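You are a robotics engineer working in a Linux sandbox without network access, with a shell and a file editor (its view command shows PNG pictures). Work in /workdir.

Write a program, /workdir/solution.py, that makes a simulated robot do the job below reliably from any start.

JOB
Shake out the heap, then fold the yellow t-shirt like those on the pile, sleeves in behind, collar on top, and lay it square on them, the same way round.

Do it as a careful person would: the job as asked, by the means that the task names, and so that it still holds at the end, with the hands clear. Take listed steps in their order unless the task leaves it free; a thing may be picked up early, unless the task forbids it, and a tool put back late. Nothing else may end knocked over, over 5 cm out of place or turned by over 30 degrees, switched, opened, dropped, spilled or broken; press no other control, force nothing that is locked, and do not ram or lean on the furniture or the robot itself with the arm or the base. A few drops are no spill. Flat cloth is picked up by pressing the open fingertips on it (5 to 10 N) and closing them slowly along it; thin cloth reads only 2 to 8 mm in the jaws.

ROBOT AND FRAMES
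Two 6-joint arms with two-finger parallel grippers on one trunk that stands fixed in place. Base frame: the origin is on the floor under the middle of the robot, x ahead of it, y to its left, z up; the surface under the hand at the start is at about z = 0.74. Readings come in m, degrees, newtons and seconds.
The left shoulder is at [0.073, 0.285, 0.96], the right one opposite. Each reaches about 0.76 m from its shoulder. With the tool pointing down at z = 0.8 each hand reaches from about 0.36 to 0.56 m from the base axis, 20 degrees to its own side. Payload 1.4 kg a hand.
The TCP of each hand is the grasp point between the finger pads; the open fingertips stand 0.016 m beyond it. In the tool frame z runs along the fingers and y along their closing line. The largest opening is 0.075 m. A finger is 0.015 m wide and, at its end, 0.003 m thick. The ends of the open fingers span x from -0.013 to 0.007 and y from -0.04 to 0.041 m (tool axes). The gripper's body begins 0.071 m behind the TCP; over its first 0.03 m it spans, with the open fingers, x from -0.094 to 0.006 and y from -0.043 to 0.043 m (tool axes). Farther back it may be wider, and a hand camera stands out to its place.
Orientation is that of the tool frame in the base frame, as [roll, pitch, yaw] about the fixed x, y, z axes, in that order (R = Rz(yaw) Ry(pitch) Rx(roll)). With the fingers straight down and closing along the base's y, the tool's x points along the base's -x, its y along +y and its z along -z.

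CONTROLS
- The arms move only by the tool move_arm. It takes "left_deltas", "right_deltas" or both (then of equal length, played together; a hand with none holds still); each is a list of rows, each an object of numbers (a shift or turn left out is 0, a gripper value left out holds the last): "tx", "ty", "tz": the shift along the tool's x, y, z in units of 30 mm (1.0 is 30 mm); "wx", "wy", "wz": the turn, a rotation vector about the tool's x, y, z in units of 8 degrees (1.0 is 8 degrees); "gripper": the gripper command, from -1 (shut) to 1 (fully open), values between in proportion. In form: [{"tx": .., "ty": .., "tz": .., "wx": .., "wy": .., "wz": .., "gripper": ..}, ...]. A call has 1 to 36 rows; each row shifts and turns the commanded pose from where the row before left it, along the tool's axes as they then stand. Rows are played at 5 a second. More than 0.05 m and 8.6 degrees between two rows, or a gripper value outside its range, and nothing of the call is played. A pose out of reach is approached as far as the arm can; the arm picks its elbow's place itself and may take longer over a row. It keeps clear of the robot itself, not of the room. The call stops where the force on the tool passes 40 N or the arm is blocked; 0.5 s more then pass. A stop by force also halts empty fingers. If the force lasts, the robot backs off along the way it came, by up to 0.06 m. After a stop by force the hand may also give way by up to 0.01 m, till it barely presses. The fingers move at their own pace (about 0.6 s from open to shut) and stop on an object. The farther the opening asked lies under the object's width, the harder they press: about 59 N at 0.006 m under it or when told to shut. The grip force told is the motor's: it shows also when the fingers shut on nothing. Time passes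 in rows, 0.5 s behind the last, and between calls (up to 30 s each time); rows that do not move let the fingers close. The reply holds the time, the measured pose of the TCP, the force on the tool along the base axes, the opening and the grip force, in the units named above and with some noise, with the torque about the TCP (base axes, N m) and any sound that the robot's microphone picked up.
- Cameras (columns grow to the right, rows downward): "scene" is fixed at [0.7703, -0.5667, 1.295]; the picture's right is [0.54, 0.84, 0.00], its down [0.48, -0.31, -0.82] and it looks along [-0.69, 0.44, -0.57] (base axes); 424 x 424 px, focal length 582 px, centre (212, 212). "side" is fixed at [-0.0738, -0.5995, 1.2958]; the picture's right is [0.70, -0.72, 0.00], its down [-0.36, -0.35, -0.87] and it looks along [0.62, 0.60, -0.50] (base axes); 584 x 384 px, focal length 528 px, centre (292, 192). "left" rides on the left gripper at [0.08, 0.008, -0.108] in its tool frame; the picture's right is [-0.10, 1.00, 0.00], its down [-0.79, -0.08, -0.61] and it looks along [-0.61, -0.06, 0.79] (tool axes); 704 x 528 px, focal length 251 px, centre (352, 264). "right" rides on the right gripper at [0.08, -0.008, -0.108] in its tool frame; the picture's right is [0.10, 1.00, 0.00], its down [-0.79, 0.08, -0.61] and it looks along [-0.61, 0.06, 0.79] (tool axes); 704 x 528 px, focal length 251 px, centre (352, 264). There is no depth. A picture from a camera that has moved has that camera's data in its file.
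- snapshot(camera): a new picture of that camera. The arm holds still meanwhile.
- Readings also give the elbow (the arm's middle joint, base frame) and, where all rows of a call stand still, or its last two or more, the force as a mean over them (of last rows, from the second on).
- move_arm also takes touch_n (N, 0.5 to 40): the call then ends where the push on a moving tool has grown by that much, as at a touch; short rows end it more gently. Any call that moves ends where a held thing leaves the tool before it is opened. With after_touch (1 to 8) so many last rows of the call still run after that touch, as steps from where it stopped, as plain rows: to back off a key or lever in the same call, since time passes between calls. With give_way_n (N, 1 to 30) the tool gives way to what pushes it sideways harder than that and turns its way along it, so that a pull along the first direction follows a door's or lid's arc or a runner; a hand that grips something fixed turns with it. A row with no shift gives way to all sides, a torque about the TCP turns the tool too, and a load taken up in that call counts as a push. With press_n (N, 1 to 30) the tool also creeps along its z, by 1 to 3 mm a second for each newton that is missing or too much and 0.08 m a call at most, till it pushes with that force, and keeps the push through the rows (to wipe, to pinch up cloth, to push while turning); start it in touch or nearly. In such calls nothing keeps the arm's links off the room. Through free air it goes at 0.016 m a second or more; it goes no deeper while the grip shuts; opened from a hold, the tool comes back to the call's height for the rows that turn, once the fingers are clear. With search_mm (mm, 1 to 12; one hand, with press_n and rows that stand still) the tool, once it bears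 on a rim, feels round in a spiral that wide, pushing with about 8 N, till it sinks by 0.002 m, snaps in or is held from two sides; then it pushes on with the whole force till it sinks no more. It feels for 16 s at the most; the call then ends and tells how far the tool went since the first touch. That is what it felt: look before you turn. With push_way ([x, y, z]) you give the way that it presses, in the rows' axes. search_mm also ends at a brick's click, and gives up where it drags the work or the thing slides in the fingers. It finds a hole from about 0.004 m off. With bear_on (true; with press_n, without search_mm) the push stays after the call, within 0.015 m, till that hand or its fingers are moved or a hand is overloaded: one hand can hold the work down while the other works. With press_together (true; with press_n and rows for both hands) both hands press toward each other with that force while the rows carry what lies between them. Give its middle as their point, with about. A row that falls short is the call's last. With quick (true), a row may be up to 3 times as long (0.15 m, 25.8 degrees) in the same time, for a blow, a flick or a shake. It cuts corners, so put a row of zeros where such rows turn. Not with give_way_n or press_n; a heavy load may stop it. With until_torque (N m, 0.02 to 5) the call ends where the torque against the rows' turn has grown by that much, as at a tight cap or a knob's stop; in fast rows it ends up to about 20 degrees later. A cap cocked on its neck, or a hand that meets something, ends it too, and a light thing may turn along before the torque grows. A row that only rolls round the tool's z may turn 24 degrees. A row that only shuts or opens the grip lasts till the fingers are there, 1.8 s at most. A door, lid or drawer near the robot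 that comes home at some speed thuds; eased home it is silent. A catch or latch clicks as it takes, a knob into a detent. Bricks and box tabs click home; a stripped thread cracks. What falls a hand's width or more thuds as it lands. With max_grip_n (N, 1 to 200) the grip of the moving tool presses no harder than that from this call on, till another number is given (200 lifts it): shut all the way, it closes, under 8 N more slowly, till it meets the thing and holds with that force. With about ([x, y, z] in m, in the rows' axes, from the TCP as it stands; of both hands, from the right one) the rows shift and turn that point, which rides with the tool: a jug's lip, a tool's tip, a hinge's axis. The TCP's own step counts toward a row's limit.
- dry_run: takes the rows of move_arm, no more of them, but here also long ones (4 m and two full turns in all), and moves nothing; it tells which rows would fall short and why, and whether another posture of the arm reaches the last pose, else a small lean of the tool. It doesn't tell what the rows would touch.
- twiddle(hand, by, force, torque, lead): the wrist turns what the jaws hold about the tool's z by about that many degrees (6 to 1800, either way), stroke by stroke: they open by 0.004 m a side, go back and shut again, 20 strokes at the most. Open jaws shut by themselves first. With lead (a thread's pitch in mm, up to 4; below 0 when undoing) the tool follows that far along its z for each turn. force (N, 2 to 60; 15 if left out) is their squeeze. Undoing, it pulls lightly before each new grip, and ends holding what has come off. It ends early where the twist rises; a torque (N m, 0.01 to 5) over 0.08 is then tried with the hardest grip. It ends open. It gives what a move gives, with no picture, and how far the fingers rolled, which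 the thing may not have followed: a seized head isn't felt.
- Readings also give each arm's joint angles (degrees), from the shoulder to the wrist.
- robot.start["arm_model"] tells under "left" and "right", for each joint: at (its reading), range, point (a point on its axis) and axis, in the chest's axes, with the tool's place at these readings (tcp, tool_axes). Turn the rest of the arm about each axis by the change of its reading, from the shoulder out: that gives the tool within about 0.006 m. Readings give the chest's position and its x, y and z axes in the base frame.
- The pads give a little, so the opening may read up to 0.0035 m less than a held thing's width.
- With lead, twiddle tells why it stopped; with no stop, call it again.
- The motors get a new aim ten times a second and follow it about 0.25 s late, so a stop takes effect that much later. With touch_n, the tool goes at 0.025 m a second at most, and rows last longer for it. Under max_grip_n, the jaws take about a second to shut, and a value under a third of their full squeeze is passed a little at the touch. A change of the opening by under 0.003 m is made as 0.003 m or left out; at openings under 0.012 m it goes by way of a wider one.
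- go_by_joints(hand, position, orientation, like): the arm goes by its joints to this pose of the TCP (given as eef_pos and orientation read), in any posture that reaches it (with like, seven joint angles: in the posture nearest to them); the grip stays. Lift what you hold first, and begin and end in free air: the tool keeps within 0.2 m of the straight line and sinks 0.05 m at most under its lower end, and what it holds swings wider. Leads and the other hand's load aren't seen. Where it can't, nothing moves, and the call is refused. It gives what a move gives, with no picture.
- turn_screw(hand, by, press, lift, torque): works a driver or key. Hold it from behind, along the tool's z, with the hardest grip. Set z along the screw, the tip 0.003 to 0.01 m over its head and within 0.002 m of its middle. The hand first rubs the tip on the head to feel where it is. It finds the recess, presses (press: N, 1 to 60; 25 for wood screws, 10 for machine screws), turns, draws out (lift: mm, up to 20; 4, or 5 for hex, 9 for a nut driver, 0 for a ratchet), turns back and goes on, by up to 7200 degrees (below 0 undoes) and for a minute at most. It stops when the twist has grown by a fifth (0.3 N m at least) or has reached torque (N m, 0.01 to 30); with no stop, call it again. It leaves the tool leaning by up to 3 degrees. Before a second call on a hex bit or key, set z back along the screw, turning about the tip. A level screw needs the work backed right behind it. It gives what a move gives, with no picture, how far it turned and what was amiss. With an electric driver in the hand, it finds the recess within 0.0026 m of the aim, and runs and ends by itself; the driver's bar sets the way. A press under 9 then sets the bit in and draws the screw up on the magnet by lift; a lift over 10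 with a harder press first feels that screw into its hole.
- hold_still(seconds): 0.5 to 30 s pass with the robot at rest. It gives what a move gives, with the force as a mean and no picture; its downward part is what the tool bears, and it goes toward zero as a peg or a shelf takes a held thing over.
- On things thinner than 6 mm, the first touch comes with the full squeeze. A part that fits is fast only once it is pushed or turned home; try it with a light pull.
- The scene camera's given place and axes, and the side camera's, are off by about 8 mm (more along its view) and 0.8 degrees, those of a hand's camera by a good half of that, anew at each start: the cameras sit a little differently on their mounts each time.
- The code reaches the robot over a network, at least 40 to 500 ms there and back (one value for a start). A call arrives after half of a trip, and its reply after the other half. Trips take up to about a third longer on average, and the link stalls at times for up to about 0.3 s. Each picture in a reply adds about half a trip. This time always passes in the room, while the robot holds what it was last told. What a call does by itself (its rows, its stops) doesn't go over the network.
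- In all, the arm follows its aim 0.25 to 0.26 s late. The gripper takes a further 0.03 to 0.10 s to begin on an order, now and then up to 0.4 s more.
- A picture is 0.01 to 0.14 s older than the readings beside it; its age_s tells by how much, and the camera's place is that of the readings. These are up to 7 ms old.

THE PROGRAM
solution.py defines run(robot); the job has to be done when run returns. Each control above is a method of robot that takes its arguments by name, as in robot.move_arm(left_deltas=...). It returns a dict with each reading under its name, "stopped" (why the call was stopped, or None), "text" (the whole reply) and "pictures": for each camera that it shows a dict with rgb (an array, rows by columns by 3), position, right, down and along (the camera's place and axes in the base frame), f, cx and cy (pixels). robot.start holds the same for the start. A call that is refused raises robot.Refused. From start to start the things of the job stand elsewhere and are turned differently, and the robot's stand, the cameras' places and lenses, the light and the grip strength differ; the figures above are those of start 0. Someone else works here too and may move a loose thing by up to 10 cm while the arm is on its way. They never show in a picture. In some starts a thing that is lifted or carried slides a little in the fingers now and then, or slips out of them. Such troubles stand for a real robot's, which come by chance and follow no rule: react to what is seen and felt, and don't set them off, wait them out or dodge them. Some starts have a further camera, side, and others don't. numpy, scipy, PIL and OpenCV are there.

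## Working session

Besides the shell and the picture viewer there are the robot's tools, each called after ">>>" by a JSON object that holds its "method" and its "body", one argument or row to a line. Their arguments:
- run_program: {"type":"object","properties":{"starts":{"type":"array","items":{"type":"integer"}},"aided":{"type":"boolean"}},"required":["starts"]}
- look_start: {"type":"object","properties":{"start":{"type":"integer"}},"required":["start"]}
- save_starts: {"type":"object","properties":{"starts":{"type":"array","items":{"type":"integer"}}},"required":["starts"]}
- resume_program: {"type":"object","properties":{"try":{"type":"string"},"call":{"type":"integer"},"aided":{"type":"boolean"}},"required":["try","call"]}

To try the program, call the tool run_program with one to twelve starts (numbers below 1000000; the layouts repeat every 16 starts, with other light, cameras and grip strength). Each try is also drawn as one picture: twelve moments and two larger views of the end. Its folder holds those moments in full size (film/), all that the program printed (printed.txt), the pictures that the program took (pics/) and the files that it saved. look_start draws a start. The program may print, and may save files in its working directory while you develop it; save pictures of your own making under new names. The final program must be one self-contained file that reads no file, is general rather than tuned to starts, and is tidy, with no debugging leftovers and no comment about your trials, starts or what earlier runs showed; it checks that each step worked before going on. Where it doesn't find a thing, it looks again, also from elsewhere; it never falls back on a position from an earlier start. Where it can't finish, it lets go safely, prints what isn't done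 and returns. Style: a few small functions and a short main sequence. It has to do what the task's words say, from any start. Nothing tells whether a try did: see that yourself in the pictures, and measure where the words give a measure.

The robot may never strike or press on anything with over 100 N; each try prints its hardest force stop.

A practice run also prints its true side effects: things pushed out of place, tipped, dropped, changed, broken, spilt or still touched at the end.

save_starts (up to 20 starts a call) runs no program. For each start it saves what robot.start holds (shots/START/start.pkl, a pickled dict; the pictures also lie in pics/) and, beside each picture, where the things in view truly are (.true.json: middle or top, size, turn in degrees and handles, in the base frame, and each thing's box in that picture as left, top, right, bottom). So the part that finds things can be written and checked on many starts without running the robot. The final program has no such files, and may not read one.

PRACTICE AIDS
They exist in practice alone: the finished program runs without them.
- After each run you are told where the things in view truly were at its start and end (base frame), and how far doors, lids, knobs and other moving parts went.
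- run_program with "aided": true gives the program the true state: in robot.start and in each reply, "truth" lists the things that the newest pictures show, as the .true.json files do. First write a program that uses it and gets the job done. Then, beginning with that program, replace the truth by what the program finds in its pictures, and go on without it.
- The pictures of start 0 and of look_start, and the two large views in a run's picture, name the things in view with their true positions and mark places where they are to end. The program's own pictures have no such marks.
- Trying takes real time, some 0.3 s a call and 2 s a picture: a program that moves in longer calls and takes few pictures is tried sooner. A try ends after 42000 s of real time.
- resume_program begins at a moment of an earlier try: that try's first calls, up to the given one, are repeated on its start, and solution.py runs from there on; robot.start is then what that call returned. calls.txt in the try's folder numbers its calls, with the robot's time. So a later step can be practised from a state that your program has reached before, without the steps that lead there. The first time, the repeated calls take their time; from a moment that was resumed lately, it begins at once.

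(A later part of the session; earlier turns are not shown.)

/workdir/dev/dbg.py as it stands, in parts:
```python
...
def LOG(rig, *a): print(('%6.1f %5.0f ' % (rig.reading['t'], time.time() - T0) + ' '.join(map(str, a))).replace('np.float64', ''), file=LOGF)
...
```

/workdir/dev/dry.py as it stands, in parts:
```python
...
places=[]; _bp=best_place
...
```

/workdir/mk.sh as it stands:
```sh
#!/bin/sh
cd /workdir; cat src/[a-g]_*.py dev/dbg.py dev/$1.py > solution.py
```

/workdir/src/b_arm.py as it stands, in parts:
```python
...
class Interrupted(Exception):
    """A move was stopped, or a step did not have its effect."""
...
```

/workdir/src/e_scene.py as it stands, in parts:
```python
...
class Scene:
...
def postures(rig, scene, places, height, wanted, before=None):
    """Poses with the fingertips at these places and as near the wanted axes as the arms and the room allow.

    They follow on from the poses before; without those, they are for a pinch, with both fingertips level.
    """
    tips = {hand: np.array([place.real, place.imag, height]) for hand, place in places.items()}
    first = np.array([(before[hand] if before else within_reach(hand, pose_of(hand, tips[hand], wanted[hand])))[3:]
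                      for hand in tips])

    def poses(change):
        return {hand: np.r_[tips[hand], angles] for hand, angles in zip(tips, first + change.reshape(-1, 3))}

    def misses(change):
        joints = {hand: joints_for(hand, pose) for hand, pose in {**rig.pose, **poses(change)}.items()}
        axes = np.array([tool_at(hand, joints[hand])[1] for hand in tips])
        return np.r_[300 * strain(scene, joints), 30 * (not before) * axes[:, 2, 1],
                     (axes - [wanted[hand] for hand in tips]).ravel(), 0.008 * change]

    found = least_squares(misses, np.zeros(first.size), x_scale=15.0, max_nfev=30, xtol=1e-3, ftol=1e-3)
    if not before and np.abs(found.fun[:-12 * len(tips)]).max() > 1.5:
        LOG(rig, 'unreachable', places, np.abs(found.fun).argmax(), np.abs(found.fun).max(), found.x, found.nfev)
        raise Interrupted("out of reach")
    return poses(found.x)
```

```bash
cd /workdir && cat src/f_handle.py src/g_job.py dev/dbg.py dev/exp3.py
```

```text
# ---------------------------------------------------------------- handling cloth

PINCH_OPENING = 0.03


def raised(poses, by):
    return {hand: pose + np.array([0, 0, by, 0, 0, 0]) for hand, pose in poses.items()}


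def openings(hands, width):
    return {hand + "_opening": width for hand in hands}


def flat(position):
    return complex(*position[:2])


def unit(way):
    return way / abs(way)


def pinch(rig, scene, places, closing=None, turning=1, height=TABLE):
    """Press the open fingertips on the cloth and close them along it. Returns the ways in which they closed."""
    wanted = {}
    for hand, place in places.items():
        natural = 1j * unit(place - flat(SHOULDER[hand]))
        way = natural if closing is None else closing
        wanted[hand] = pointing(way * np.sign((way * np.sqrt(turning + 0j) / natural).real))
    poses = postures(rig, scene, places, height, wanted)
    axes = {hand: tool_at(hand, joints_for(hand, pose))[1] for hand, pose in poses.items()}
    rig.move({**postures(rig, scene, places, height + 0.12, axes, poses), **openings(places, PINCH_OPENING)},
             raised(poses, 0.04), raised(poses, 0.012), {**raised(poses, -0.009), "rows": 2})
    given = {hand: rig.true_tool(hand)[0][2] - rig.pose[hand][2] for hand in places}
    LOG(rig, 'pressed', {h: (round(g * 1e3, 1), rig.reading[h + '_wrist_force'][2], poses[h].round(2).tolist()) for h, g in given.items()})
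    if min(given.values()) < 0.006:
        rig.move({hand: rig.pose[hand] - [0, 0, max(0.011 - given[hand], 0), 0, 0, 0] for hand in places})
    ways = {hand: unit(flat(axes[hand][:, 1])) for hand in places}
    pressed, middle = dict(rig.pose), np.mean(list(places.values()))

    def closed_to(width):
        step = {**openings(places, width), "rows": 2}
        for hand, place in places.items():
            inward = ways[hand] * ((middle - place) / ways[hand]).real / max(abs(middle - place), 0.01)
            shift = inward * (PINCH_OPENING - width) / 2
            step[hand] = pressed[hand] + [shift.real, shift.imag, 0.02 * width, 0, 0, 0]
        return step

    rig.move(closed_to(0.021), closed_to(0.013), {**closed_to(0), "rows": 1}, {"rows": 2})
    LOG(rig, 'shut', [(h, rig.width(h)) for h in places])
    check_hold(rig, places)
    return ways


def check_hold(rig, hands):
    if min(rig.width(hand) for hand in hands) < 0.0008:
        raise Interrupted("the cloth is not in the fingers")


def let_go(rig, hands):
    """Open the fingers and draw them out of the cloth along their own line."""
    back = {hand: rig.pose[hand] - np.r_[0.035 * rig.true_tool(hand)[1][:, 2], 0, 0, 0] for hand in hands}
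    rig.move({**openings(hands, PINCH_OPENING), "rows": 1}, {"rows": 1}, {**back, "speed": 0.1}, raised(back, 0.1))


def shake(rig, hands):
    top = {hand: rig.pose[hand] for hand in hands}
    rig.move(*[raised(top, -0.11), {}, top, {}] * 2, quick=True)
    check_hold(rig, hands)


class Hold:
    """Both hands holding the cloth. Its way points across the line between them, with the left hand on the left."""

    def __init__(self, rig, scene, ways):
        self.rig, self.scene, self.poses = rig, scene, rig.pose
        left, right = (flat(rig.pose[hand]) for hand in HANDS)
        self.middle, self.way, self.span = (left + right) / 2, unit(left - right) / 1j, abs(left - right)
        self.twist = {hand: ways[hand] / self.way for hand in HANDS}

    def step(self, middle, way, height, lean=0, speed=0.24):
        self.middle, self.way, self.height = middle, way, height
        places = {"left": middle + 0.5j * way * self.span, "right": middle - 0.5j * way * self.span}
        wanted = {hand: pointing(way * self.twist[hand], way * lean) for hand in HANDS}
        self.poses = postures(self.rig, self.scene, places, height, wanted, self.poses)
        return {**self.poses, "speed": speed}

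    def steps(self, middle, way, height, lean=0, speed=0.24):
        """Steps along a straight line that keep the span while the hands turn."""
        start, first, low = self.middle, self.way, self.height
        angle = np.angle(way / first, deg=True)
        count = int(max(abs(angle) / 25, np.hypot(abs(middle - start), height - low) / 0.15)) + 1
        return [self.step(start + part * (middle - start), first * towards(part * angle), low + part * (height - low),
                          lean, speed) for part in np.arange(1, count + 1) / count]

    def move(self, *steps):
        self.rig.move(*steps)
        check_hold(self.rig, HANDS)

    def lift(self, middle, way, height):
        self.move(self.step(self.middle, self.way, self.rig.pose["left"][2] + 0.09), *self.steps(middle, way, height))

    def stretch(self, most):
        """Part the hands until the cloth between them is taut."""
        while self.span < most:
            self.span += 0.025
            self.move(self.step(self.middle, self.way, self.height))
            pull = flat(np.subtract(self.rig.reading["right_wrist_force"], self.rig.reading["left_wrist_force"])) / 2
            reached = abs(flat(self.rig.true_tool("left")[0] - self.rig.true_tool("right")[0]))
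            LOG(self.rig, 'stretch', round(self.span, 3), round(reached, 3), round((pull / self.way).imag, 1))
            if (pull / self.way).imag > 3:
                self.span = reached - 0.003
                self.move(self.step(self.middle, self.way, self.height))
                return

    def lay(self, place, depth, drag=0.02):
        """Draw the hanging cloth down onto the table, so that it trails behind the hands, and let go."""
        self.move(*self.steps(place.at(depth + drag), place.way, TABLE + depth + 0.03))
        self.move(*self.steps(place.at(max(drag, 0)), place.way, TABLE + 0.03 - min(drag, 0), 30, 0.2),
                  self.step(place.origin, place.way, TABLE + 0.012, 30, 0.1))
        let_go(self.rig, HANDS)


def take(rig, scene, left, right, closing=None, turning=1):
    return Hold(rig, scene, pinch(rig, scene, {"left": left, "right": right}, closing, turning))


# ---------------------------------------------------------------- the steps of the job

def corner(mask, score, inset=0.015):
    """A place just inside the cloth's edge where the score is highest."""
    points = MAP[mask]
    tip = points[score(points).argmax()]
    return tip + inset * unit(points[abs(points - tip) < 0.04].mean() - tip)


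def trailing_end(rig, hand, way):
    view = rig.see(hand)
    DUMP(rig, 'tip', [view])
    rgb, seen = table_map(view)
    return corner(largest_patch(yellow(rgb) & seen), lambda points: (points / way).real)


def spread_place(scene):
    return best_place(scene, [0.25j, -0.25j, 0.32 - 0.17j, 0.32 + 0.17j], 0.29, 0.44, 0.29 + 0.12j, 10)


def spread(hold, place):
    hold.stretch(0.6)
    shake(hold.rig, HANDS)
    hold.lay(place, 0.31, -0.03)


def shake_out(rig, scene):
    """Hang the shirt from a corner, take its lowest point twice over, and spread it between the hands."""
    place = spread_place(scene)
    y = place.origin.imag + 0.17
    thin = 1 - cv2.blur(np.float32(scene.shirt), (41, 41)) - 20 * scene.crowding
    rig.move({"left": [0.27, y + 0.1, 1.0, 5, 0, 30]})
    pinch(rig, scene, {"right": corner(scene.shirt, lambda points: read_map(thin, points))})
    rig.move({"right": [0.37, y - 0.1, 1.41, 80, 0, 0], "speed": 0.4}, quick=True)
    shake(rig, ["right"])
    rig.move({"right": [0.36, y, TABLE + 0.52, 60, 0, 0]},
             {"right": [0.34, y - 0.33, TABLE + 0.2, 30, 0, 0], "left": [0.27, y + 0.04, 0.985, 5, 0, 30]})
    pinch(rig, scene, {"left": trailing_end(rig, "left", 1j)})
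    rig.move({"right_opening": 0.075, "rows": 1}, {"right": [0.25, -0.58, 1.0, 10, 0, 0], **raised({"left": rig.pose["left"]}, 0.15)})
    rig.move({"left": [0.32, -0.2, 1.41, 85, 0, 0], "speed": 0.4}, quick=True)
    shake(rig, ["left"])
    rig.move({"left": [0.32, -0.3, TABLE + 0.53, 75, 0, 0]}, {"left": [0.34, -0.02, TABLE + 0.27, 45, 0, 0]},
             {"right": [0.26, -0.36, 0.985, 5, 0, 0]})
    ways = pinch(rig, scene, {"right": trailing_end(rig, "right", -1j)})
    hold = Hold(rig, scene, {**ways, "left": unit(flat(rig.true_tool("left")[1][:, 1]))})
    hold.span = 0.38
    hold.move(raised({"right": rig.pose["right"]}, 0.1), hold.step(place.at(0.17), place.way, TABLE + 0.46))
    spread(hold, place)


def on_cloth(scene, place):
    inner = MAP[cv2.erode(np.uint8(scene.shirt), disc(0.022)) > 0]
    return inner[abs(inner - place).argmin()]


def spread_by_sleeves(rig, scene, top, side):
    """With one sleeve and the collar lying flat, take that sleeve's end and the other shoulder."""
    cuff = np.linspace(SLEEVE_END, CUFF_END, 6) - 0.005 - 0.016j
    cuff = top.at(cuff.real + 1j * side * cuff.imag)
    far = np.maximum(abs(cuff - flat(SHOULDER["left" if side * top.way.real > 0 else "right"])), 0.595)
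    ends = [cuff[far.argmin()], top.at(SHOULDER_END.real - 0.015 - 1j * side * SHOULDER_END.imag)]
    left, right = sorted((on_cloth(scene, end) for end in ends), key=lambda end: -(end / towards(20)).imag)
    place = spread_place(scene)
    hold = take(rig, scene, left, right)
    hold.lift(place.at(0.17), place.way, TABLE + 0.5)
    spread(hold, place)


def lay_flat(rig, scene, hem):
    """Take both corners of the hem and lay the shirt out with its collar away from the robot."""
    inside = HEM_END + 0.012 - 0.012j
    left, right = sorted(hem.at(np.array([inside, inside.conjugate()])), key=lambda end: -(end / towards(20)).imag)
    shape = [0.155j, -0.155j, 0.22 - 0.17j, 0.3 - 0.245j, 0.43 - 0.19j, 0.43 + 0.19j, 0.3 + 0.245j, 0.22 + 0.17j]
    place = best_place(scene, shape, 0.43, 0.285, 0.2 + 0.135j, 5)
    hold = take(rig, scene, left, right)
    hold.span += 0.008
    hold.lift(place.at(0.2), place.way, TABLE + 0.56)
    shake(rig, HANDS)
    hold.lay(place, 0.41)


def fold_in_half(rig, scene, shirt):
    """Lift the shirt by its middle and lay it down doubled, the collar's half on top."""
    place = best_place(scene, HALVED[0] + HALF_LENGTH, 0.25, 0.27, 0.02 - 0.09j, -30)
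    hold = take(rig, scene, shirt.at(-HALF_LENGTH + 0.135j), shirt.at(-HALF_LENGTH - 0.135j), shirt.way, place.way / shirt.way)
    hold.span += 0.005
    hold.lift(hold.middle, hold.way, TABLE + HALF_LENGTH + 0.04)
    DUMP(rig, 'halfhang', fixed=True)
    hold.lay(place, HALF_LENGTH - 0.01, 0.03)


def fold_onto_pile(rig, scene, shirt, closing):
    """Lift the doubled shirt by its right fold line and drape it on the pile, so that both sides go under."""
    pile, edge, along = scene.pile, FOLDED_WIDTH / 2, -0.12
    hold = take(rig, scene, shirt.at(along - 0.075 - 1j * edge), shirt.at(along + 0.075 - 1j * edge), closing, pile.way / shirt.way)
    hold.span += 0.004
    across = 1j * pile.way
    hold.lift(hold.middle + 0.05 * hold.way, hold.way, TABLE + 0.3)
    hold.move(*hold.steps(pile.at(along - 0.085j), across, PILE_TOP + 0.355))
    rig.wait(0.8)
    DUMP(rig, 'sidehang', fixed=True)
    hold.move(*hold.steps(pile.at(along + 1j * (edge + 0.02)), across, PILE_TOP + 0.16, 0, 0.15))
    DUMP(rig, 'turn', fixed=True)
    hold.move(hold.step(pile.at(along + 1j * (edge - 0.025)), across, PILE_TOP + 0.16, 0, 0.12),
              *hold.steps(pile.at(along - 1j * (edge - 0.02)), across, PILE_TOP + 0.035, 25, 0.12),
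              hold.step(pile.at(along - 1j * edge), across, PILE_TOP + 0.018, 25, 0.06))
    DUMP(rig, 'down', fixed=True)
    let_go(rig, HANDS)


# ================= dev only
import pickle, time, traceback, os
LOGF = open('log.txt', 'w', buffering=1); T0 = time.time(); DUMPN = [0]; TRUTH = [None]
np.set_printoptions(precision=3, suppress=True, linewidth=170)
def LOG(rig, *a): print(('%6.1f %5.0f ' % (rig.reading['t'], time.time() - T0) + ' '.join(map(str, a))).replace('np.float64', ''), file=LOGF)
def tshirt(r):
    for t in r.get('truth') or []:
        if t['name'].startswith('yellow'): return t
class Spy:
    def __init__(s, robot): s.r = robot; s.n = 0
    def __getattr__(s, k):
        v = getattr(s.r, k)
        if k in ('start', 'Refused'): return v
        def f(**kw):
            out = v(**kw); s.n += 1; TRUTH[0] = tshirt(out) or TRUTH[0]; return out
        return f
def DUMP(rig, tag, views=(), fixed=False):
    DUMPN[0] += 1; name = 'd%02d_%s' % (DUMPN[0], tag); ims = []
    if fixed:
        s = rig.robot.snapshot(camera='scene'); cv2.imwrite(name + '.jpg', s['pictures']['scene']['rgb'][..., ::-1])
    t = TRUTH[0]
    if views: pickle.dump(dict(views=[(cv2.imencode('.png', v.rgb)[1],) + tuple(v[1:]) for v in views], truth=t, errors=rig.errors, mount=rig.mount, pose=rig.pose), open(name + '.pkl', 'wb'))
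    LOG(rig, name, 'call', rig.robot.n, *(('open', t['lies_open'], 'own', t['own_corners'], 'neck', t['neck'], 'top', t['top_z']) if t else ()))

def main(rig):
    k = int(rig.robot.start['pictures']['right']['rgb'][::7, ::7].sum()) % 2
    LOG(rig, 'variant', k, 'cal', calibrate(rig))
    scene = Scene(); last = None; trail = []
    while True:
        scene.look(rig); DUMP(rig, 'after_%s' % last, scene.views)
        if last == 'pile' or rig.reading['t'] > 330: break
        edge = outline(scene.shirt); fits = {n: match(edge, globals()[n]) for n in ('HALVED', 'FLAT', 'HEM', 'LEFT_TOP', 'RIGHT_TOP')}
        LOG(rig, {n: (np.round(f.origin, 3).item(), round(np.angle(f.way, deg=True)), round(f.share, 2)) for n, f in fits.items()}, 'pile', scene.pile)
        try:
            if last in ('half', 'pile!') and fits['HALVED'].share > 0.75:
                last = 'pile'; fold_onto_pile(rig, scene, fits['HALVED'], fits['HALVED'].way * (1j if k else 1))
            elif fits['FLAT'].share > 0.75 and fits['FLAT'].way.real > 0.6:
                last = 'half'; fold_in_half(rig, scene, fits['FLAT'])
            elif fits['HEM'].share > 0.85:
                last = 'flat'; lay_flat(rig, scene, fits['HEM'])
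            elif max(fits['LEFT_TOP'].share, fits['RIGHT_TOP'].share) > 0.77:
                side = 1 if fits['LEFT_TOP'].share > fits['RIGHT_TOP'].share else -1
                last = 'sleeves'; spread_by_sleeves(rig, scene, fits['LEFT_TOP' if side > 0 else 'RIGHT_TOP'], side)
            else:
                last = 'shake'; shake_out(rig, scene)
        except Interrupted as e:
            LOG(rig, 'INTERRUPTED', e); last += '!'
            if trail[-2:] == [last, last]: break
            if min(rig.opening.values()) < 0.01: let_go(rig, HANDS)
        trail.append(last)
    print(k, ' '.join(trail))
def run(robot):
    rig = Rig(Spy(robot))
    try: main(rig)
    except Exception as e:
        LOG(rig, traceback.format_exc()); print(repr(e)[:150])
```

```bash
cd /workdir && python3 - <<'E'
p='src/e_scene.py'; s=open(p).read()
old="""    found = least_squares(misses, np.zeros(first.size), x_scale=15.0, max_nfev=30, xtol=1e-3, ftol=1e-3)
    if not before and np.abs(found.fun[:-12 * len(tips)]).max() > 1.5:
        LOG(rig, 'unreachable', places, np.abs(found.fun).argmax(), np.abs(found.fun).max(), found.x, found.nfev)
        raise Interrupted("out of reach")
    return poses(found.x)"""
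new="""    tried = []
    for tilt in (0, 25, -20):
        tried.append(least_squares(misses, np.tile([tilt, 0.0, 0.0], len(tips)), x_scale=15.0, max_nfev=30, xtol=1e-3, ftol=1e-3))
        found = min(tried, key=lambda one: one.cost)
        if np.abs(found.fun[:-12 * len(tips)]).max() < 1.5:
            break
    else:
        LOG(rig, 'strained', bool(before), np.round(list(places.values()), 3), round(height, 3), np.abs(found.fun).argmax(), np.abs(found.fun).max().round(1), found.x)
        if not before:
            raise Interrupted("out of reach")
    return poses(found.x)"""
assert old in s
open(p,'w').write(s.replace(old,new))
E
./mk.sh exp3; cat dev/dry.py; time python3 dev/dry.py 0 1 2 3 5 10 -v 2>&1 | tail -60
```

```text
"""Chain the ops on a kinematic stand-in (no cloth) in saved scenes; report strain along all rows."""
import pickle,sys,os,glob,time,numpy as np
from scipy.spatial.transform import Rotation as Rot
os.makedirs('/tmp/dry',exist_ok=True); os.chdir('/tmp/dry')
exec(compile(open('/workdir/solution.py').read(),'solution.py','exec'))
def load(f):
    d=pickle.load(open(f,'rb')); return [View(cv2.imdecode(v[0],1),*v[1:]) for v in d['views']]
class R:
    class Refused(Exception): pass
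    def __init__(s,st): s.start=st; s.r=dict(st); s.n=0; s.worst=(0,); s.rows=[]
    def move_arm(s,quick=False,**kw):
        r=dict(s.r); s.n+=1
        for i in range(len(kw['left_deltas'])):
            J={}
            for h in HANDS:
                w=kw[h+'_deltas'][i]; p=np.array(r[h+'_eef_pos']); A=Rot.from_euler('xyz',r[h+'_orientation'],degrees=True).as_matrix()
                t=np.array([w['tx'],w['ty'],w['tz']])*.03; o=np.array([w['wx'],w['wy'],w['wz']])*8; k=3 if quick else 1
                assert np.linalg.norm(t)<=.05*k and np.linalg.norm(o)<=8.6*k
                p=p+A@t; A=A@Rot.from_rotvec(o,degrees=True).as_matrix(); P=pose_of(h,p+A@TCP_TO_TIP,A); J[h]=joints_for(h,P); s.rows.append((h,P))
                r[h+'_eef_pos']=list(p); r[h+'_orientation']=list(Rot.from_matrix(A).as_euler('xyz',degrees=True)); r[h+'_gripper_width']=max(.003,(w['gripper']+1)*.0375)
            e=strain(scene,J); j=int(e.argmax())
            if e[j]>s.worst[0]: s.worst=(round(float(e[j]),3),('arm%d-%d'%divmod(j,10) if j<100 else 'low%d'%(j-100) if j<108 else 'joint%d'%(j-108)),'call',s.n,s.rows[-2][1].round(2).tolist(),s.rows[-1][1].round(2).tolist())
        span=np.linalg.norm(np.subtract(r['left_eef_pos'],r['right_eef_pos'])); r['right_wrist_force']=[0,10.*(span>.46),0]
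        r['t']+=.2*len(kw['left_deltas'])+.7; s.r=r; return r
    def hold_still(s,seconds): return s.r
    def snapshot(s,camera): return dict(pictures={camera:s.start['pictures'][camera]})
DUMP=lambda *a,**k:None
places=[]; _bp=best_place
def best_place(*a):
    p=_bp(*a); places.append(p); c=(p.at(np.array(a[1]))-MAP_CORNER)/CELL; cv2.polylines(IM[-1],[np.int32(np.c_[c.imag,c.real])],True,{10:(255,0,0),5:(0,0,255)}.get(a[-1],(0,150,0)),2); return p
IM=[]
def trailing_end(rig,hand,way): return flat(rig.pose['right' if hand=='left' else 'left'])+way*.25
verbose='-v' in sys.argv
for s in [a for a in sys.argv[1:] if a[0]!='-'] or (0,1,2,3,4,5,6,7,8,10,11,14):
    robot=R(pickle.load(open(f'/workdir/shots/{s}/start.pkl','rb'))); rig=Rig(robot); scene=Scene()
    v=load(f'/workdir/runs/004_start{s}/d02_heap.pkl')[::-1]+load(f'/workdir/runs/004_start{s}/d01_pile.pkl'); scene.update(v); scene.update=lambda v:None
    on_cloth=lambda scene,p:p; IM.append(scene.rgb[...,::-1].copy())
    def op(name,f):
        scene.look(rig); w=robot.worst if robot.worst[0]>.02 else ''; robot.worst=(0,); robot.n=0; t=rig.reading['t']; c=time.process_time(); n=len(places)
        try: f(); e=''
        except Interrupted as x: e=repr(x)
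        p=places[-1]
        if e or w or robot.worst[0]>.018 or '-a' in sys.argv: print(s,name,'sim %.0f cpu %.1f'%(rig.reading['t']-t,time.process_time()-c),'' if len(places)==n else 'place %s %d cost %.3f'%(np.round(p.origin,2),np.angle(p.way,deg=1),p.share**.5),robot.worst if robot.worst[0]>.018 else robot.worst[0],e,w and ('LOOK',w)); robot.worst=(0,)
    op('shake',lambda:shake_out(rig,scene)); P=places[-1]
    if verbose:
        op('sleeveL',lambda:spread_by_sleeves(rig,scene,Fit(P.at(.2-.14j),P.way*towards(-43),1),1))
        op('sleeveR',lambda:spread_by_sleeves(rig,scene,Fit(P.at(.17+.16j),P.way*towards(50),1),-1))
    op('flat',lambda:lay_flat(rig,scene,Fit(P.at(.3-.42),-P.way,1))); P=places[-1]
    op('half',lambda:fold_in_half(rig,scene,Fit(P.at(.41),P.way,1))); P=places[-1]
    for c in (1,1j): op('pile',lambda:fold_onto_pile(rig,scene,Fit(P.at(.22),P.way,1),P.way*c))

sys.path.insert(0,'/workdir/dev'); from mont import mont
mont([i[40:390,60:560][::-1,::-1].copy() for i in IM],'/workdir/dev/m1.png',4,400)
1 flat sim 0 cpu 0.0 place (0.18-0.09j) 5 cost 0.057 0 Interrupted('out of reach') 
3 sleeveL sim 27 cpu 0.6 place (0.23-0.28j) 10 cost 0.004 (0.019, 'low6', 'call', 14, [0.2, -0.06, 0.79, -12.2, -4.22, 44.69], [0.25, -0.51, 0.78, 14.97, 25.97, 49.2])  
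5 sleeveL sim 27 cpu 0.5 place (0.23-0.26j) 10 cost 0.003 (0.019, 'low6', 'call', 14, [0.2, -0.04, 0.79, -11.25, -5.5, 49.12], [0.25, -0.49, 0.78, 16.08, 25.44, 52.93])  
5 flat sim 0 cpu 0.1 place (0.18-0.27j) 5 cost 0.048 0 Interrupted('out of reach') 
10 sleeveL sim 27 cpu 0.6 place (0.23-0.25j) 10 cost 0.003 (0.019, 'low6', 'call', 14, [0.2, -0.03, 0.79, -10.61, -5.84, 48.89], [0.25, -0.48, 0.78, 16.6, 25.28, 53.34])  
real	0m38.272s
user	0m38.079s
sys	0m0.259s
```

```bash
cd /workdir && grep strained /tmp/dry/log.txt | head -40
```

```text
 177.2     4 strained True [0.228-0.132j 0.252-0.408j] 0.752 102 3.0 [-13.081   1.451   0.128 -19.982  -0.001   0.01 ]
 161.3    10 strained False [0.499-0.019j 0.548-0.301j] 0.74 104 2.1 [19.753 -0.    -0.    21.671 -0.    -0.   ]
 103.8    15 strained True [0.171-0.134j 0.329-0.566j] 0.8 100 1.5 [ 11.137 -14.821   1.501  -6.211   2.791  13.547]
 176.1    16 strained True [0.21-0.14j 0.21-0.42j] 0.77 100 2.6 [-11.834  -0.108   8.564 -25.38   -5.183   6.487]
 176.1    16 strained True [0.19-0.14j 0.19-0.42j] 0.752 102 1.8 [  3.766 -14.676   3.184 -13.163  -5.744   4.181]
 176.6    23 strained True [0.22-0.082j 0.22-0.358j] 0.752 102 2.5 [-15.218  -2.952   2.334 -15.784   0.255   1.409]
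 160.0    29 strained False [0.489-0.069j 0.538-0.351j] 0.74 104 1.8 [14.671  0.     0.    12.344 -0.    -0.   ]
```

View /workdir/dev/m1.png

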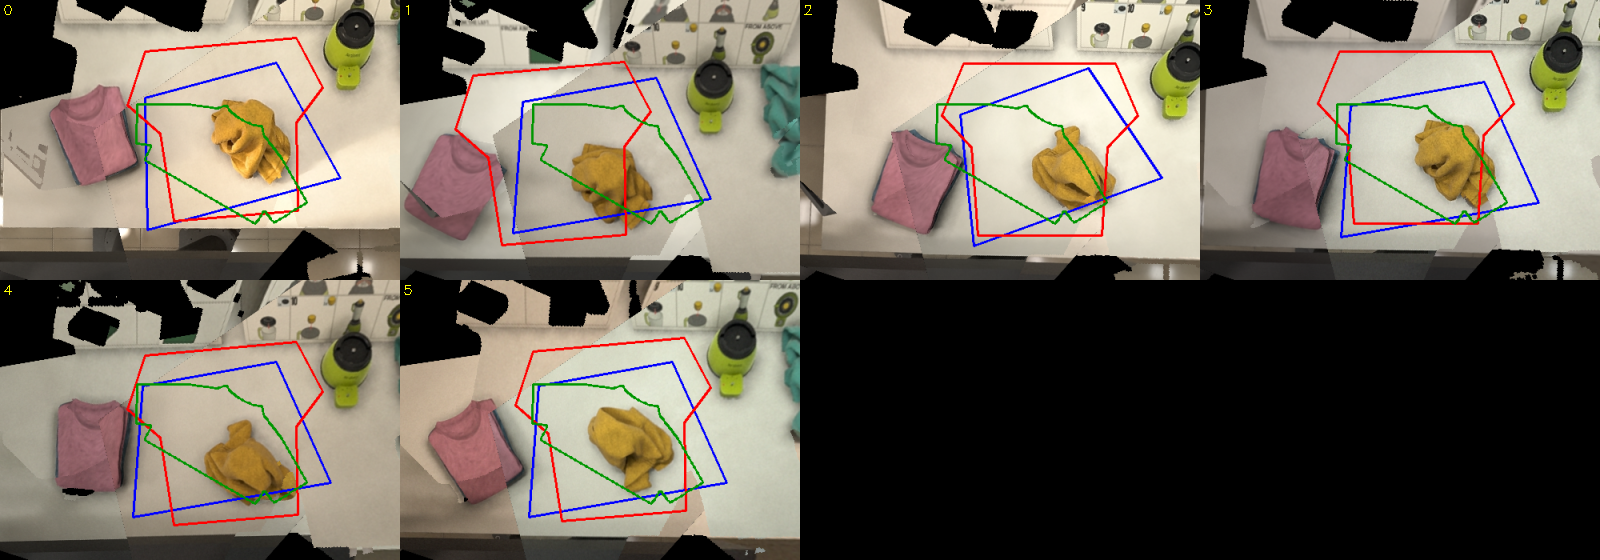

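```bash
cd /workdir && python3 - <<'E'
p='src/e_scene.py'; s=open(p).read()
old="""        if not before:
            raise Interrupted("out of reach")"""
new="""        if not before and np.abs(found.fun[:-12 * len(tips)]).max() > 3.5:
            raise Interrupted("out of reach")"""
assert old in s
open(p,'w').write(s.replace(old,new))
E
./mk.sh exp3; python3 dev/dry.py 1 5 2>&1 | tail
```

```text
(no output)
```

>>> {"method": "run_program", "body": {
  "starts": [0,1,2,3,4,5,6,7,8,10,11,14],
  "aided": true
}}

```text
start 0: the program ran to its end; ended at 342 s after 142 calls; force stops 2, the hardest at 86 N; side effects: none; picture: runs/005_start0/film.png
truly, at the start (base frame, m): yellow t-shirt middle [0.434, -0.311, 0.772], its own corners (two of the hem, then the upper outer ends) [[0.43, -0.232, 0.741], [0.438, -0.304, 0.741], [0.336, -0.36, 0.741], [0.511, -0.256, 0.741]], the middle of its top edge [0.412, -0.395, 0.745], 20% lying open; folded pink t-shirt middle [0.438, 0.077, 0.771], turned -69.0 degrees; folded blue t-shirt middle [0.446, 0.086, 0.75], turned -72.0 degrees
truly, at the end (base frame, m): yellow t-shirt middle [0.335, -0.318, 0.747], its own corners (two of the hem, then the upper outer ends) [[0.18, -0.102, 0.724], [0.331, -0.351, 0.758], [0.413, -0.437, 0.757], [0.43, -0.154, 0.741]], the middle of its top edge [0.472, -0.38, 0.742], 63% lying open; folded pink t-shirt middle [0.438, 0.077, 0.771], turned -69.0 degrees; folded blue t-shirt middle [0.446, 0.086, 0.75], turned -72.0 degrees
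1 shake sleeves! sleeves sleeves! sleeves! sleeves shake! shake!

start 1: the program ran to its end; ended at 105 s after 55 calls; force stops 0; side effects: none; picture: runs/005_start1/film.png
truly, at the start (base frame, m): yellow t-shirt middle [0.334, -0.211, 0.772], its own corners (two of the hem, then the upper outer ends) [[0.33, -0.132, 0.741], [0.338, -0.204, 0.741], [0.236, -0.26, 0.741], [0.411, -0.156, 0.741]], the middle of its top edge [0.312, -0.295, 0.745], 20% lying open; folded pink t-shirt middle [0.327, 0.176, 0.771], turned -118.0 degrees; folded blue t-shirt middle [0.336, 0.18, 0.75], turned -121.0 degrees; mini blender base middle [0.539, -0.453, 0.782], turned -90.0 degrees; hair towel middle [0.502, -0.661, 0.761], its own corners [[0.578, -0.585, 0.743], [0.51, -0.642, 0.743], [0.363, -0.607, 0.778], [0.466, -0.784, 0.746]], 28% lying open
truly, at the end (base frame, m): yellow t-shirt middle [0.336, -0.213, 0.767], its own corners (two of the hem, then the upper outer ends) [[0.325, -0.133, 0.741], [0.31, -0.213, 0.742], [0.216, -0.276, 0.748], [0.411, -0.156, 0.741]], the middle of its top edge [0.308, -0.297, 0.744], 22% lying open; folded pink t-shirt middle [0.327, 0.176, 0.771], turned -118.0 degrees; folded blue t-shirt middle [0.336, 0.18, 0.75], turned -121.0 degrees; mini blender base middle [0.539, -0.453, 0.782], turned -90.0 degrees; hair towel middle [0.502, -0.661, 0.761], its own corners [[0.578, -0.585, 0.743], [0.51, -0.642, 0.743], [0.363, -0.607, 0.778], [0.466, -0.784, 0.746]], 28% lying open
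1 shake! shake!

start 2: the program ran to its end; ended at 167 s after 84 calls; force stops 1, the hardest at 44 N; side effects: none; picture: runs/005_start2/film.png
truly, at the start (base frame, m): yellow t-shirt middle [0.362, -0.358, 0.774], its own corners (two of the hem, then the upper outer ends) [[0.318, -0.351, 0.741], [0.368, -0.331, 0.742], [0.478, -0.349, 0.741], [0.322, -0.416, 0.741]], the middle of its top edge [0.392, -0.359, 0.796], 18% lying open; folded pink t-shirt middle [0.338, 0.029, 0.771], turned -109.0 degrees; folded blue t-shirt middle [0.347, 0.031, 0.75], turned -112.0 degrees; mini blender base middle [0.589, -0.603, 0.782], turned -90.0 degrees
truly, at the end (base frame, m): yellow t-shirt middle [0.31, -0.326, 0.748], its own corners (two of the hem, then the upper outer ends) [[0.428, -0.127, 0.742], [0.498, -0.427, 0.744], [0.382, -0.54, 0.752], [0.184, -0.116, 0.752]], the middle of its top edge [0.33, -0.3, 0.746], 62% lying open; folded pink t-shirt middle [0.338, 0.029, 0.771], turned -109.0 degrees; folded blue t-shirt middle [0.347, 0.031, 0.75], turned -112.0 degrees; mini blender base middle [0.589, -0.603, 0.782], turned -90.0 degrees; hair towel middle [0.552, -0.811, 0.761], its own corners [[0.628, -0.735, 0.743], [0.56, -0.792, 0.743], [0.413, -0.757, 0.778], [0.516, -0.934, 0.746]], 28% lying open; leaflet middle [0.774, -0.568, 0.873], turned -90.0 degrees
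Interrupted("stopped in row 1 (left hand): the arm was blocked (hand on the robot's body); the commanded pose is now the measured one")

start 3: the program ran to its end; ended at 240 s after 104 calls; force stops 1, the hardest at 56 N; side effects: none; picture: runs/005_start3/film.png
truly, at the start (base frame, m): yellow t-shirt middle [0.384, -0.311, 0.772], its own corners (two of the hem, then the upper outer ends) [[0.38, -0.232, 0.741], [0.388, -0.304, 0.741], [0.286, -0.36, 0.741], [0.461, -0.256, 0.741]], the middle of its top edge [0.362, -0.395, 0.745], 20% lying open; folded pink t-shirt middle [0.329, 0.084, 0.771], turned -102.0 degrees; folded blue t-shirt middle [0.339, 0.082, 0.75], turned -104.0 degrees; mini blender base middle [0.589, -0.553, 0.782], turned -90.0 degrees
truly, at the end (base frame, m): yellow t-shirt middle [0.319, -0.299, 0.747], its own corners (two of the hem, then the upper outer ends) [[0.457, -0.075, 0.751], [0.51, -0.345, 0.742], [0.289, -0.547, 0.755], [0.186, -0.111, 0.743]], the middle of its top edge [0.293, -0.333, 0.746], 72% lying open; folded pink t-shirt middle [0.329, 0.084, 0.771], turned -102.0 degrees; folded blue t-shirt middle [0.339, 0.082, 0.75], turned -104.0 degrees; mini blender base middle [0.589, -0.553, 0.782], turned -90.0 degrees; leaflet middle [0.774, -0.518, 0.873], turned -90.0 degrees
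1 shake sleeves! sleeves shake! shake!

start 4: the program ran to its end; ended at 160 s after 82 calls; force stops 1, the hardest at 70 N; side effects: none; picture: runs/005_start4/film.png
truly, at the start (base frame, m): yellow t-shirt middle [0.362, -0.358, 0.774], its own corners (two of the hem, then the upper outer ends) [[0.318, -0.351, 0.741], [0.368, -0.331, 0.742], [0.478, -0.349, 0.741], [0.322, -0.416, 0.741]], the middle of its top edge [0.392, -0.359, 0.796], 18% lying open; folded pink t-shirt middle [0.341, 0.036, 0.771], turned -106.0 degrees; folded blue t-shirt middle [0.351, 0.037, 0.75], turned -109.0 degrees; mini blender base middle [0.589, -0.603, 0.782], turned -90.0 degrees
truly, at the end (base frame, m): yellow t-shirt middle [0.309, -0.323, 0.75], its own corners (two of the hem, then the upper outer ends) [[0.441, -0.134, 0.742], [0.502, -0.429, 0.742], [0.335, -0.439, 0.776], [0.19, -0.121, 0.742]], the middle of its top edge [0.303, -0.338, 0.746], 63% lying open; folded pink t-shirt middle [0.341, 0.036, 0.771], turned -106.0 degrees; folded blue t-shirt middle [0.351, 0.037, 0.75], turned -109.0 degrees; mini blender base middle [0.589, -0.603, 0.782], turned -90.0 degrees
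Interrupted("stopped in row 17 (left hand): the arm was blocked (arm near the robot's body); the commanded pose is now the measured one")

start 5: the program ran to its end; ended at 172 s after 81 calls; force stops 1, the hardest at 61 N; side effects: none; picture: runs/005_start5/film.png
truly, at the start (base frame, m): yellow t-shirt middle [0.312, -0.308, 0.774], its own corners (two of the hem, then the upper outer ends) [[0.268, -0.301, 0.741], [0.318, -0.281, 0.742], [0.428, -0.299, 0.741], [0.272, -0.366, 0.741]], the middle of its top edge [0.342, -0.309, 0.796], 18% lying open; folded pink t-shirt middle [0.381, 0.074, 0.771], turned -94.0 degrees; folded blue t-shirt middle [0.391, 0.073, 0.75], turned -96.0 degrees; mini blender base middle [0.539, -0.553, 0.782], turned -90.0 degrees
truly, at the end (base frame, m): yellow t-shirt middle [0.278, -0.291, 0.749], its own corners (two of the hem, then the upper outer ends) [[0.205, -0.034, 0.742], [0.408, -0.195, 0.752], [0.347, -0.514, 0.748], [0.372, -0.184, 0.741]], the middle of its top edge [0.306, -0.427, 0.742], 46% lying open; folded pink t-shirt middle [0.381, 0.074, 0.771], turned -94.0 degrees; folded blue t-shirt middle [0.391, 0.073, 0.75], turned -96.0 degrees; mini blender base middle [0.539, -0.553, 0.782], turned -90.0 degrees
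0 shake shake! shake!

start 6: the program ran to its end; ended at 177 s after 79 calls; force stops 1, the hardest at 40 N; side effects: none; picture: runs/005_start6/film.png
truly, at the start (base frame, m): yellow t-shirt middle [0.366, -0.305, 0.772], its own corners (two of the hem, then the upper outer ends) [[0.37, -0.384, 0.741], [0.362, -0.312, 0.741], [0.464, -0.255, 0.741], [0.289, -0.36, 0.741]], the middle of its top edge [0.388, -0.221, 0.745], 21% lying open; folded pink t-shirt middle [0.34, 0.098, 0.771], turned -97.0 degrees; folded blue t-shirt middle [0.35, 0.094, 0.75], turned -100.0 degrees; mini blender base middle [0.589, -0.553, 0.782], turned -90.0 degrees
truly, at the end (base frame, m): yellow t-shirt middle [0.267, -0.216, 0.751], its own corners (two of the hem, then the upper outer ends) [[0.408, -0.212, 0.75], [0.239, -0.025, 0.75], [0.32, -0.054, 0.741], [0.283, -0.455, 0.745]], the middle of its top edge [0.371, -0.293, 0.747], 46% lying open; folded pink t-shirt middle [0.34, 0.098, 0.771], turned -97.0 degrees; folded blue t-shirt middle [0.35, 0.094, 0.75], turned -100.0 degrees
0 shake shake! shake!

start 7: the program ran to its end; ended at 193 s after 84 calls; force stops 0; side effects: none; picture: runs/005_start7/film.png
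truly, at the start (base frame, m): yellow t-shirt middle [0.334, -0.311, 0.772], its own corners (two of the hem, then the upper outer ends) [[0.33, -0.232, 0.741], [0.338, -0.304, 0.741], [0.236, -0.36, 0.741], [0.411, -0.256, 0.741]], the middle of its top edge [0.312, -0.395, 0.745], 20% lying open; folded pink t-shirt middle [0.296, 0.096, 0.771], turned -79.0 degrees; folded blue t-shirt middle [0.306, 0.108, 0.75], turned -81.0 degrees; mini blender base middle [0.539, -0.553, 0.782], turned -90.0 degrees
truly, at the end (base frame, m): yellow t-shirt middle [0.267, -0.286, 0.747], its own corners (two of the hem, then the upper outer ends) [[0.272, -0.559, 0.744], [0.388, -0.293, 0.758], [0.248, -0.11, 0.759], [0.448, -0.36, 0.742]], the middle of its top edge [0.323, -0.131, 0.743], 54% lying open; mini blender base middle [0.539, -0.553, 0.782], turned -90.0 degrees; folded pink t-shirt middle [0.296, 0.096, 0.771], turned -79.0 degrees; folded blue t-shirt middle [0.306, 0.108, 0.75], turned -81.0 degrees; leaflet middle [0.724, -0.518, 0.873], turned -90.0 degrees; hair towel middle [0.502, -0.761, 0.761], its own corners [[0.578, -0.685, 0.743], [0.51, -0.742, 0.743], [0.363, -0.707, 0.778], [0.466, -0.884, 0.746]], 28% lying open
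0 shake sleeves! sleeves!

start 8: the program ran to its end; ended at 93 s after 49 calls; force stops 0; side effects: none; picture: runs/005_start8/film.png
truly, at the start (base frame, m): yellow t-shirt middle [0.338, -0.308, 0.774], its own corners (two of the hem, then the upper outer ends) [[0.382, -0.315, 0.741], [0.332, -0.335, 0.742], [0.222, -0.317, 0.741], [0.378, -0.25, 0.741]], the middle of its top edge [0.308, -0.307, 0.796], 18% lying open; folded pink t-shirt middle [0.312, 0.086, 0.771], turned -96.0 degrees; folded blue t-shirt middle [0.322, 0.083, 0.75], turned -99.0 degrees; mini blender base middle [0.539, -0.553, 0.782], turned -90.0 degrees
truly, at the end (base frame, m): yellow t-shirt middle [0.338, -0.308, 0.774], its own corners (two of the hem, then the upper outer ends) [[0.382, -0.315, 0.741], [0.332, -0.335, 0.742], [0.222, -0.317, 0.741], [0.378, -0.25, 0.741]], the middle of its top edge [0.308, -0.307, 0.796], 18% lying open; folded pink t-shirt middle [0.312, 0.086, 0.771], turned -96.0 degrees; folded blue t-shirt middle [0.322, 0.083, 0.75], turned -99.0 degrees; mini blender base middle [0.539, -0.553, 0.782], turned -90.0 degrees; hair towel middle [0.502, -0.761, 0.761], its own corners [[0.578, -0.685, 0.743], [0.51, -0.742, 0.743], [0.363, -0.707, 0.778], [0.466, -0.884, 0.746]], 28% lying open; brush cushion middle [0.383, -0.997, 0.746], turned -5.0 degrees
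1 shake! shake!

start 10: the program ran to its end; ended at 181 s after 80 calls; force stops 0; side effects: none; picture: runs/005_start10/film.png
truly, at the start (base frame, m): yellow t-shirt middle [0.388, -0.258, 0.774], its own corners (two of the hem, then the upper outer ends) [[0.432, -0.265, 0.741], [0.382, -0.285, 0.742], [0.272, -0.267, 0.741], [0.428, -0.2, 0.741]], the middle of its top edge [0.358, -0.257, 0.796], 18% lying open; folded pink t-shirt middle [0.364, 0.12, 0.771], turned -58.0 degrees; folded blue t-shirt middle [0.37, 0.125, 0.75], turned -60.0 degrees; mini blender base middle [0.589, -0.503, 0.782], turned -90.0 degrees
truly, at the end (base frame, m): yellow t-shirt middle [0.28, -0.199, 0.752], its own corners (two of the hem, then the upper outer ends) [[0.289, -0.035, 0.742], [0.41, -0.256, 0.742], [0.295, -0.441, 0.745], [0.299, -0.031, 0.752]], the middle of its top edge [0.344, -0.244, 0.747], 46% lying open; folded pink t-shirt middle [0.364, 0.12, 0.771], turned -58.0 degrees; folded blue t-shirt middle [0.37, 0.125, 0.75], turned -60.0 degrees
1 shake shake! shake!

start 11: the program ran to its end; ended at 332 s after 184 calls; force stops 1, the hardest at 102 N; side effects: none; picture: runs/005_start11/film.png
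truly, at the start (base frame, m): yellow t-shirt middle [0.366, -0.305, 0.772], its own corners (two of the hem, then the upper outer ends) [[0.37, -0.384, 0.741], [0.362, -0.312, 0.741], [0.464, -0.256, 0.741], [0.289, -0.36, 0.741]], the middle of its top edge [0.388, -0.221, 0.745], 21% lying open; folded pink t-shirt middle [0.358, 0.084, 0.771], turned -99.0 degrees; folded blue t-shirt middle [0.367, 0.081, 0.75], turned -102.0 degrees; mini blender base middle [0.589, -0.553, 0.782], turned -90.0 degrees
truly, at the end (base frame, m): yellow t-shirt middle [0.396, -0.218, 0.745], its own corners (two of the hem, then the upper outer ends) [[0.216, -0.375, 0.76], [0.201, -0.087, 0.763], [0.47, -0.017, 0.744], [0.525, -0.416, 0.753]], the middle of its top edge [0.593, -0.212, 0.743], 86% lying open; folded pink t-shirt middle [0.361, 0.069, 0.771], turned -113.0 degrees; folded blue t-shirt middle [0.376, 0.105, 0.75], turned -112.0 degrees; mini blender base middle [0.589, -0.553, 0.782], turned -90.0 degrees; hair towel middle [0.552, -0.761, 0.761], its own corners [[0.628, -0.685, 0.743], [0.56, -0.742, 0.743], [0.413, -0.707, 0.778], [0.516, -0.884, 0.746]], 28% lying open
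1 shake sleeves! sleeves flat flat! flat! shake! shake! flat! shake! flat! shake! shake!

start 14: the program ran to its end; ended at 165 s after 84 calls; force stops 1, the hardest at 75 N; side effects: none; picture: runs/005_start14/film.png
truly, at the start (base frame, m): yellow t-shirt middle [0.366, -0.355, 0.772], its own corners (two of the hem, then the upper outer ends) [[0.37, -0.434, 0.741], [0.362, -0.362, 0.741], [0.464, -0.306, 0.741], [0.289, -0.41, 0.741]], the middle of its top edge [0.388, -0.271, 0.745], 21% lying open; folded pink t-shirt middle [0.361, 0.026, 0.771], turned -105.0 degrees; folded blue t-shirt middle [0.371, 0.026, 0.75], turned -108.0 degrees; mini blender base middle [0.589, -0.603, 0.782], turned -90.0 degrees
truly, at the end (base frame, m): yellow t-shirt middle [0.329, -0.312, 0.748], its own corners (two of the hem, then the upper outer ends) [[0.375, -0.101, 0.749], [0.479, -0.326, 0.741], [0.332, -0.551, 0.758], [0.215, -0.154, 0.751]], the middle of its top edge [0.35, -0.364, 0.757], 61% lying open; folded pink t-shirt middle [0.361, 0.026, 0.771], turned -105.0 degrees; folded blue t-shirt middle [0.371, 0.026, 0.75], turned -108.0 degrees; mini blender base middle [0.589, -0.603, 0.782], turned -90.0 degrees
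Interrupted("stopped in row 17 (left hand): the arm was blocked (arm near the robot's body); the commanded pose is now the measured one")
```

```bash
cd /workdir
for s in 0 1 2 3 4 5 6 7 8 10 11 14; do echo "== $s"; grep -E "INTERR|Interrupted|shut|strained" runs/005_start$s/log.txt | cut -c1-190 | tr -s ' ' | awk '{printf "%s | ", $0} END {print ""}' | sed 's/the commanded pose is now the measured one//g; s/the cloth is not in the fingers/EMPTY/g; s/INTERRUPTED/!!/g' | sed "s/'left'/L/g; s/'right'/R/g"; done
```

```text
== 0
 50.1 238 shut [(R, 0.0035)] |  70.0 577 shut [(L, 0.0032)] |  92.0 900 shut [(R, 0.0038)] |  130.6 1174 !! stopped in row 21 (right hand): the force on the tool passed its limit at 86 N (the readings are from after the stop);  |  151.0 1252 shut [(L, 0.003), (R, 0.003)] |  187.2 1467 !! stopped in row 22 (right hand): the force on the tool passed its limit at 73 N (the readings are from after the stop);  |  208.0 1516 shut [(L, 0.0027), (R, 0.0011)] |  209.3 1526 !! stopped in row 3 (right hand): the held thing left the tool;  |  232.8 1579 shut [(L, 0.0032), (R, 0.0019)] |  247.5 1680 strained True [0.197-0.105j 0.263-0.475j] 0.752 106 2.4 [ -8.859 -27.281 -3.998 9.091 3.234 28.36 ] |  279.2 1735 shut [(R, 0.0)] |  279.2 1735 !! EMPTY |  310.8 1756 shut [(R, 0.0)] |  310.8 1756 !! EMPTY |  342.4 1778 shut [(R, 0.0)] |  342.4 1778 !! EMPTY | 
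== 1
 53.1 239 shut [(R, 0.0032)] |  61.3 371 shut [(L, 0.0)] |  61.3 371 !! EMPTY |  87.0 421 shut [(R, 0.0)] |  87.0 421 !! EMPTY |  104.4 435 shut [(R, 0.0)] |  104.4 435 !! EMPTY | 
== 2
 48.0 171 shut [(R, 0.0046)] |  68.3 515 shut [(L, 0.0036)] |  86.5 773 shut [(R, 0.0025)] |  125.5 1065 !! stopped in row 20 (right hand): the force on the tool passed its limit at 44 N (the readings are from after the stop);  |  145.2 1140 shut [(L, 0.0036), (R, 0.0021)] |  raise Interrupted(self.reading["stopped"]) | <run_path>.Interrupted: stopped in row 1 (left hand): the arm was blocked (hand on the robot's body);  | 
== 3
 50.4 120 shut [(R, 0.003)] |  71.5 515 shut [(L, 0.0046)] |  90.0 784 shut [(R, 0.0018)] |  127.0 1034 !! stopped in row 20 (right hand): the force on the tool passed its limit at 56 N (the readings are from after the stop);  |  147.7 1104 shut [(L, 0.0016), (R, 0.0018)] |  197.5 1372 shut [(R, 0.0)] |  197.5 1372 !! EMPTY |  217.7 1389 shut [(R, 0.0)] |  217.7 1389 !! EMPTY |  240.3 1408 shut [(R, 0.0)] |  240.3 1408 !! EMPTY | 
== 4
 42.9 154 shut [(R, 0.0047)] |  62.6 523 shut [(L, 0.0036)] |  84.3 868 shut [(R, 0.0042)] |  119.7 1111 !! stopped in row 19 (right hand): the force on the tool passed its limit at 70 N (the readings are from after the stop);  |  138.1 1181 shut [(L, 0.0031), (R, 0.0034)] |  raise Interrupted(self.reading["stopped"]) | <run_path>.Interrupted: stopped in row 17 (left hand): the arm was blocked (arm near the robot's body);  | 
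== 5
 48.5 225 shut [(R, 0.0059)] |  63.4 484 shut [(L, 0.0022)] |  85.2 778 shut [(R, 0.0049)] |  127.7 1042 !! stopped in row 33 (right hand): the force on the tool passed its limit at 61 N (the readings are from after the stop);  |  153.8 1075 shut [(R, 0.0)] |  153.8 1075 !! EMPTY |  172.2 1089 shut [(R, 0.0)] |  172.2 1089 !! EMPTY | 
== 6
 48.1 234 shut [(R, 0.0034)] |  67.6 520 shut [(L, 0.0043)] |  90.2 859 shut [(R, 0.004)] |  129.8 1093 !! stopped in row 28 (right hand): the force on the tool passed its limit at 40 N (the readings are from after the stop);  |  155.2 1123 shut [(R, 0.0)] |  155.2 1123 !! EMPTY |  176.9 1139 shut [(R, 0.0)] |  176.9 1139 !! EMPTY | 
== 7
 56.1 251 shut [(R, 0.0041)] |  76.2 550 shut [(L, 0.0041)] |  101.6 908 shut [(R, 0.0024)] |  145.9 1210 shut [(L, 0.0), (R, 0.0)] |  145.9 1210 !! EMPTY |  169.1 1244 shut [(L, 0.0), (R, 0.0)] |  169.1 1244 !! EMPTY |  192.4 1290 shut [(L, 0.0), (R, 0.0)] |  192.4 1290 !! EMPTY | 
== 8
 43.5 50 shut [(R, 0.0)] |  43.5 50 !! EMPTY |  65.8 68 shut [(R, 0.0)] |  65.8 68 !! EMPTY |  93.2 90 shut [(R, 0.0)] |  93.2 90 !! EMPTY | 
== 10
 56.1 161 shut [(R, 0.0046)] |  77.4 630 shut [(L, 0.0026)] |  97.1 908 shut [(R, 0.0026)] |  144.9 1284 shut [(R, 0.0)] |  144.9 1284 !! EMPTY |  165.7 1301 shut [(R, 0.0)] |  165.7 1301 !! EMPTY |  180.4 1314 shut [(R, 0.0)] |  180.4 1314 !! EMPTY | 
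== 11
 54.2 352 shut [(R, 0.0035)] |  73.9 635 shut [(L, 0.0032)] |  95.9 928 shut [(R, 0.0035)] |  133.8 1210 !! stopped in row 20 (right hand): the force on the tool passed its limit at 102 N (the readings are from after the stop);  |  153.7 1285 shut [(L, 0.0026), (R, 0.0035)] |  198.3 1563 shut [(L, 0.0035), (R, 0.0042)] |  234.1 1702 shut [(L, 0.0016), (R, 0.0048)] |  235.5 1713 !! stopped in row 3 (left hand): the held thing left the tool;  |  247.6 1739 shut [(L, 0.0), (R, 0.0)] |  247.6 1739 !! EMPTY |  260.9 1757 shut [(R, 0.0)] |  260.9 1757 !! EMPTY |  272.0 1766 shut [(R, 0.0)] |  272.0 1766 !! EMPTY |  281.6 1775 shut [(L, 0.0), (R, 0.0)] |  281.6 1775 !! EMPTY |  293.3 1786 shut [(R, 0.0)] |  293.3 1786 !! EMPTY |  300.8 1795 shut [(L, 0.0214), (R, 0.0205)] |  301.8 1796 !! EMPTY |  311.9 1806 shut [(R, 0.0)] |  311.9 1806 !! EMPTY |  322.5 1816 shut [(R, 0.0)] |  322.5 1816 !! EMPTY |  331.9 1826 shut [(R, 0.0)] |  331.9 1826 !! EMPTY | 
== 14
 48.8 234 shut [(R, 0.0041)] |  67.8 554 shut [(L, 0.0027)] |  84.6 796 shut [(R, 0.0024)] |  121.9 1052 !! stopped in row 20 (right hand): the force on the tool passed its limit at 75 N (the readings are from after the stop);  |  141.8 1135 shut [(L, 0.0017), (R, 0.0041)] |  raise Interrupted(self.reading["stopped"]) | <run_path>.Interrupted: stopped in row 17 (left hand): the arm was blocked (arm near the robot's body);  | 
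```

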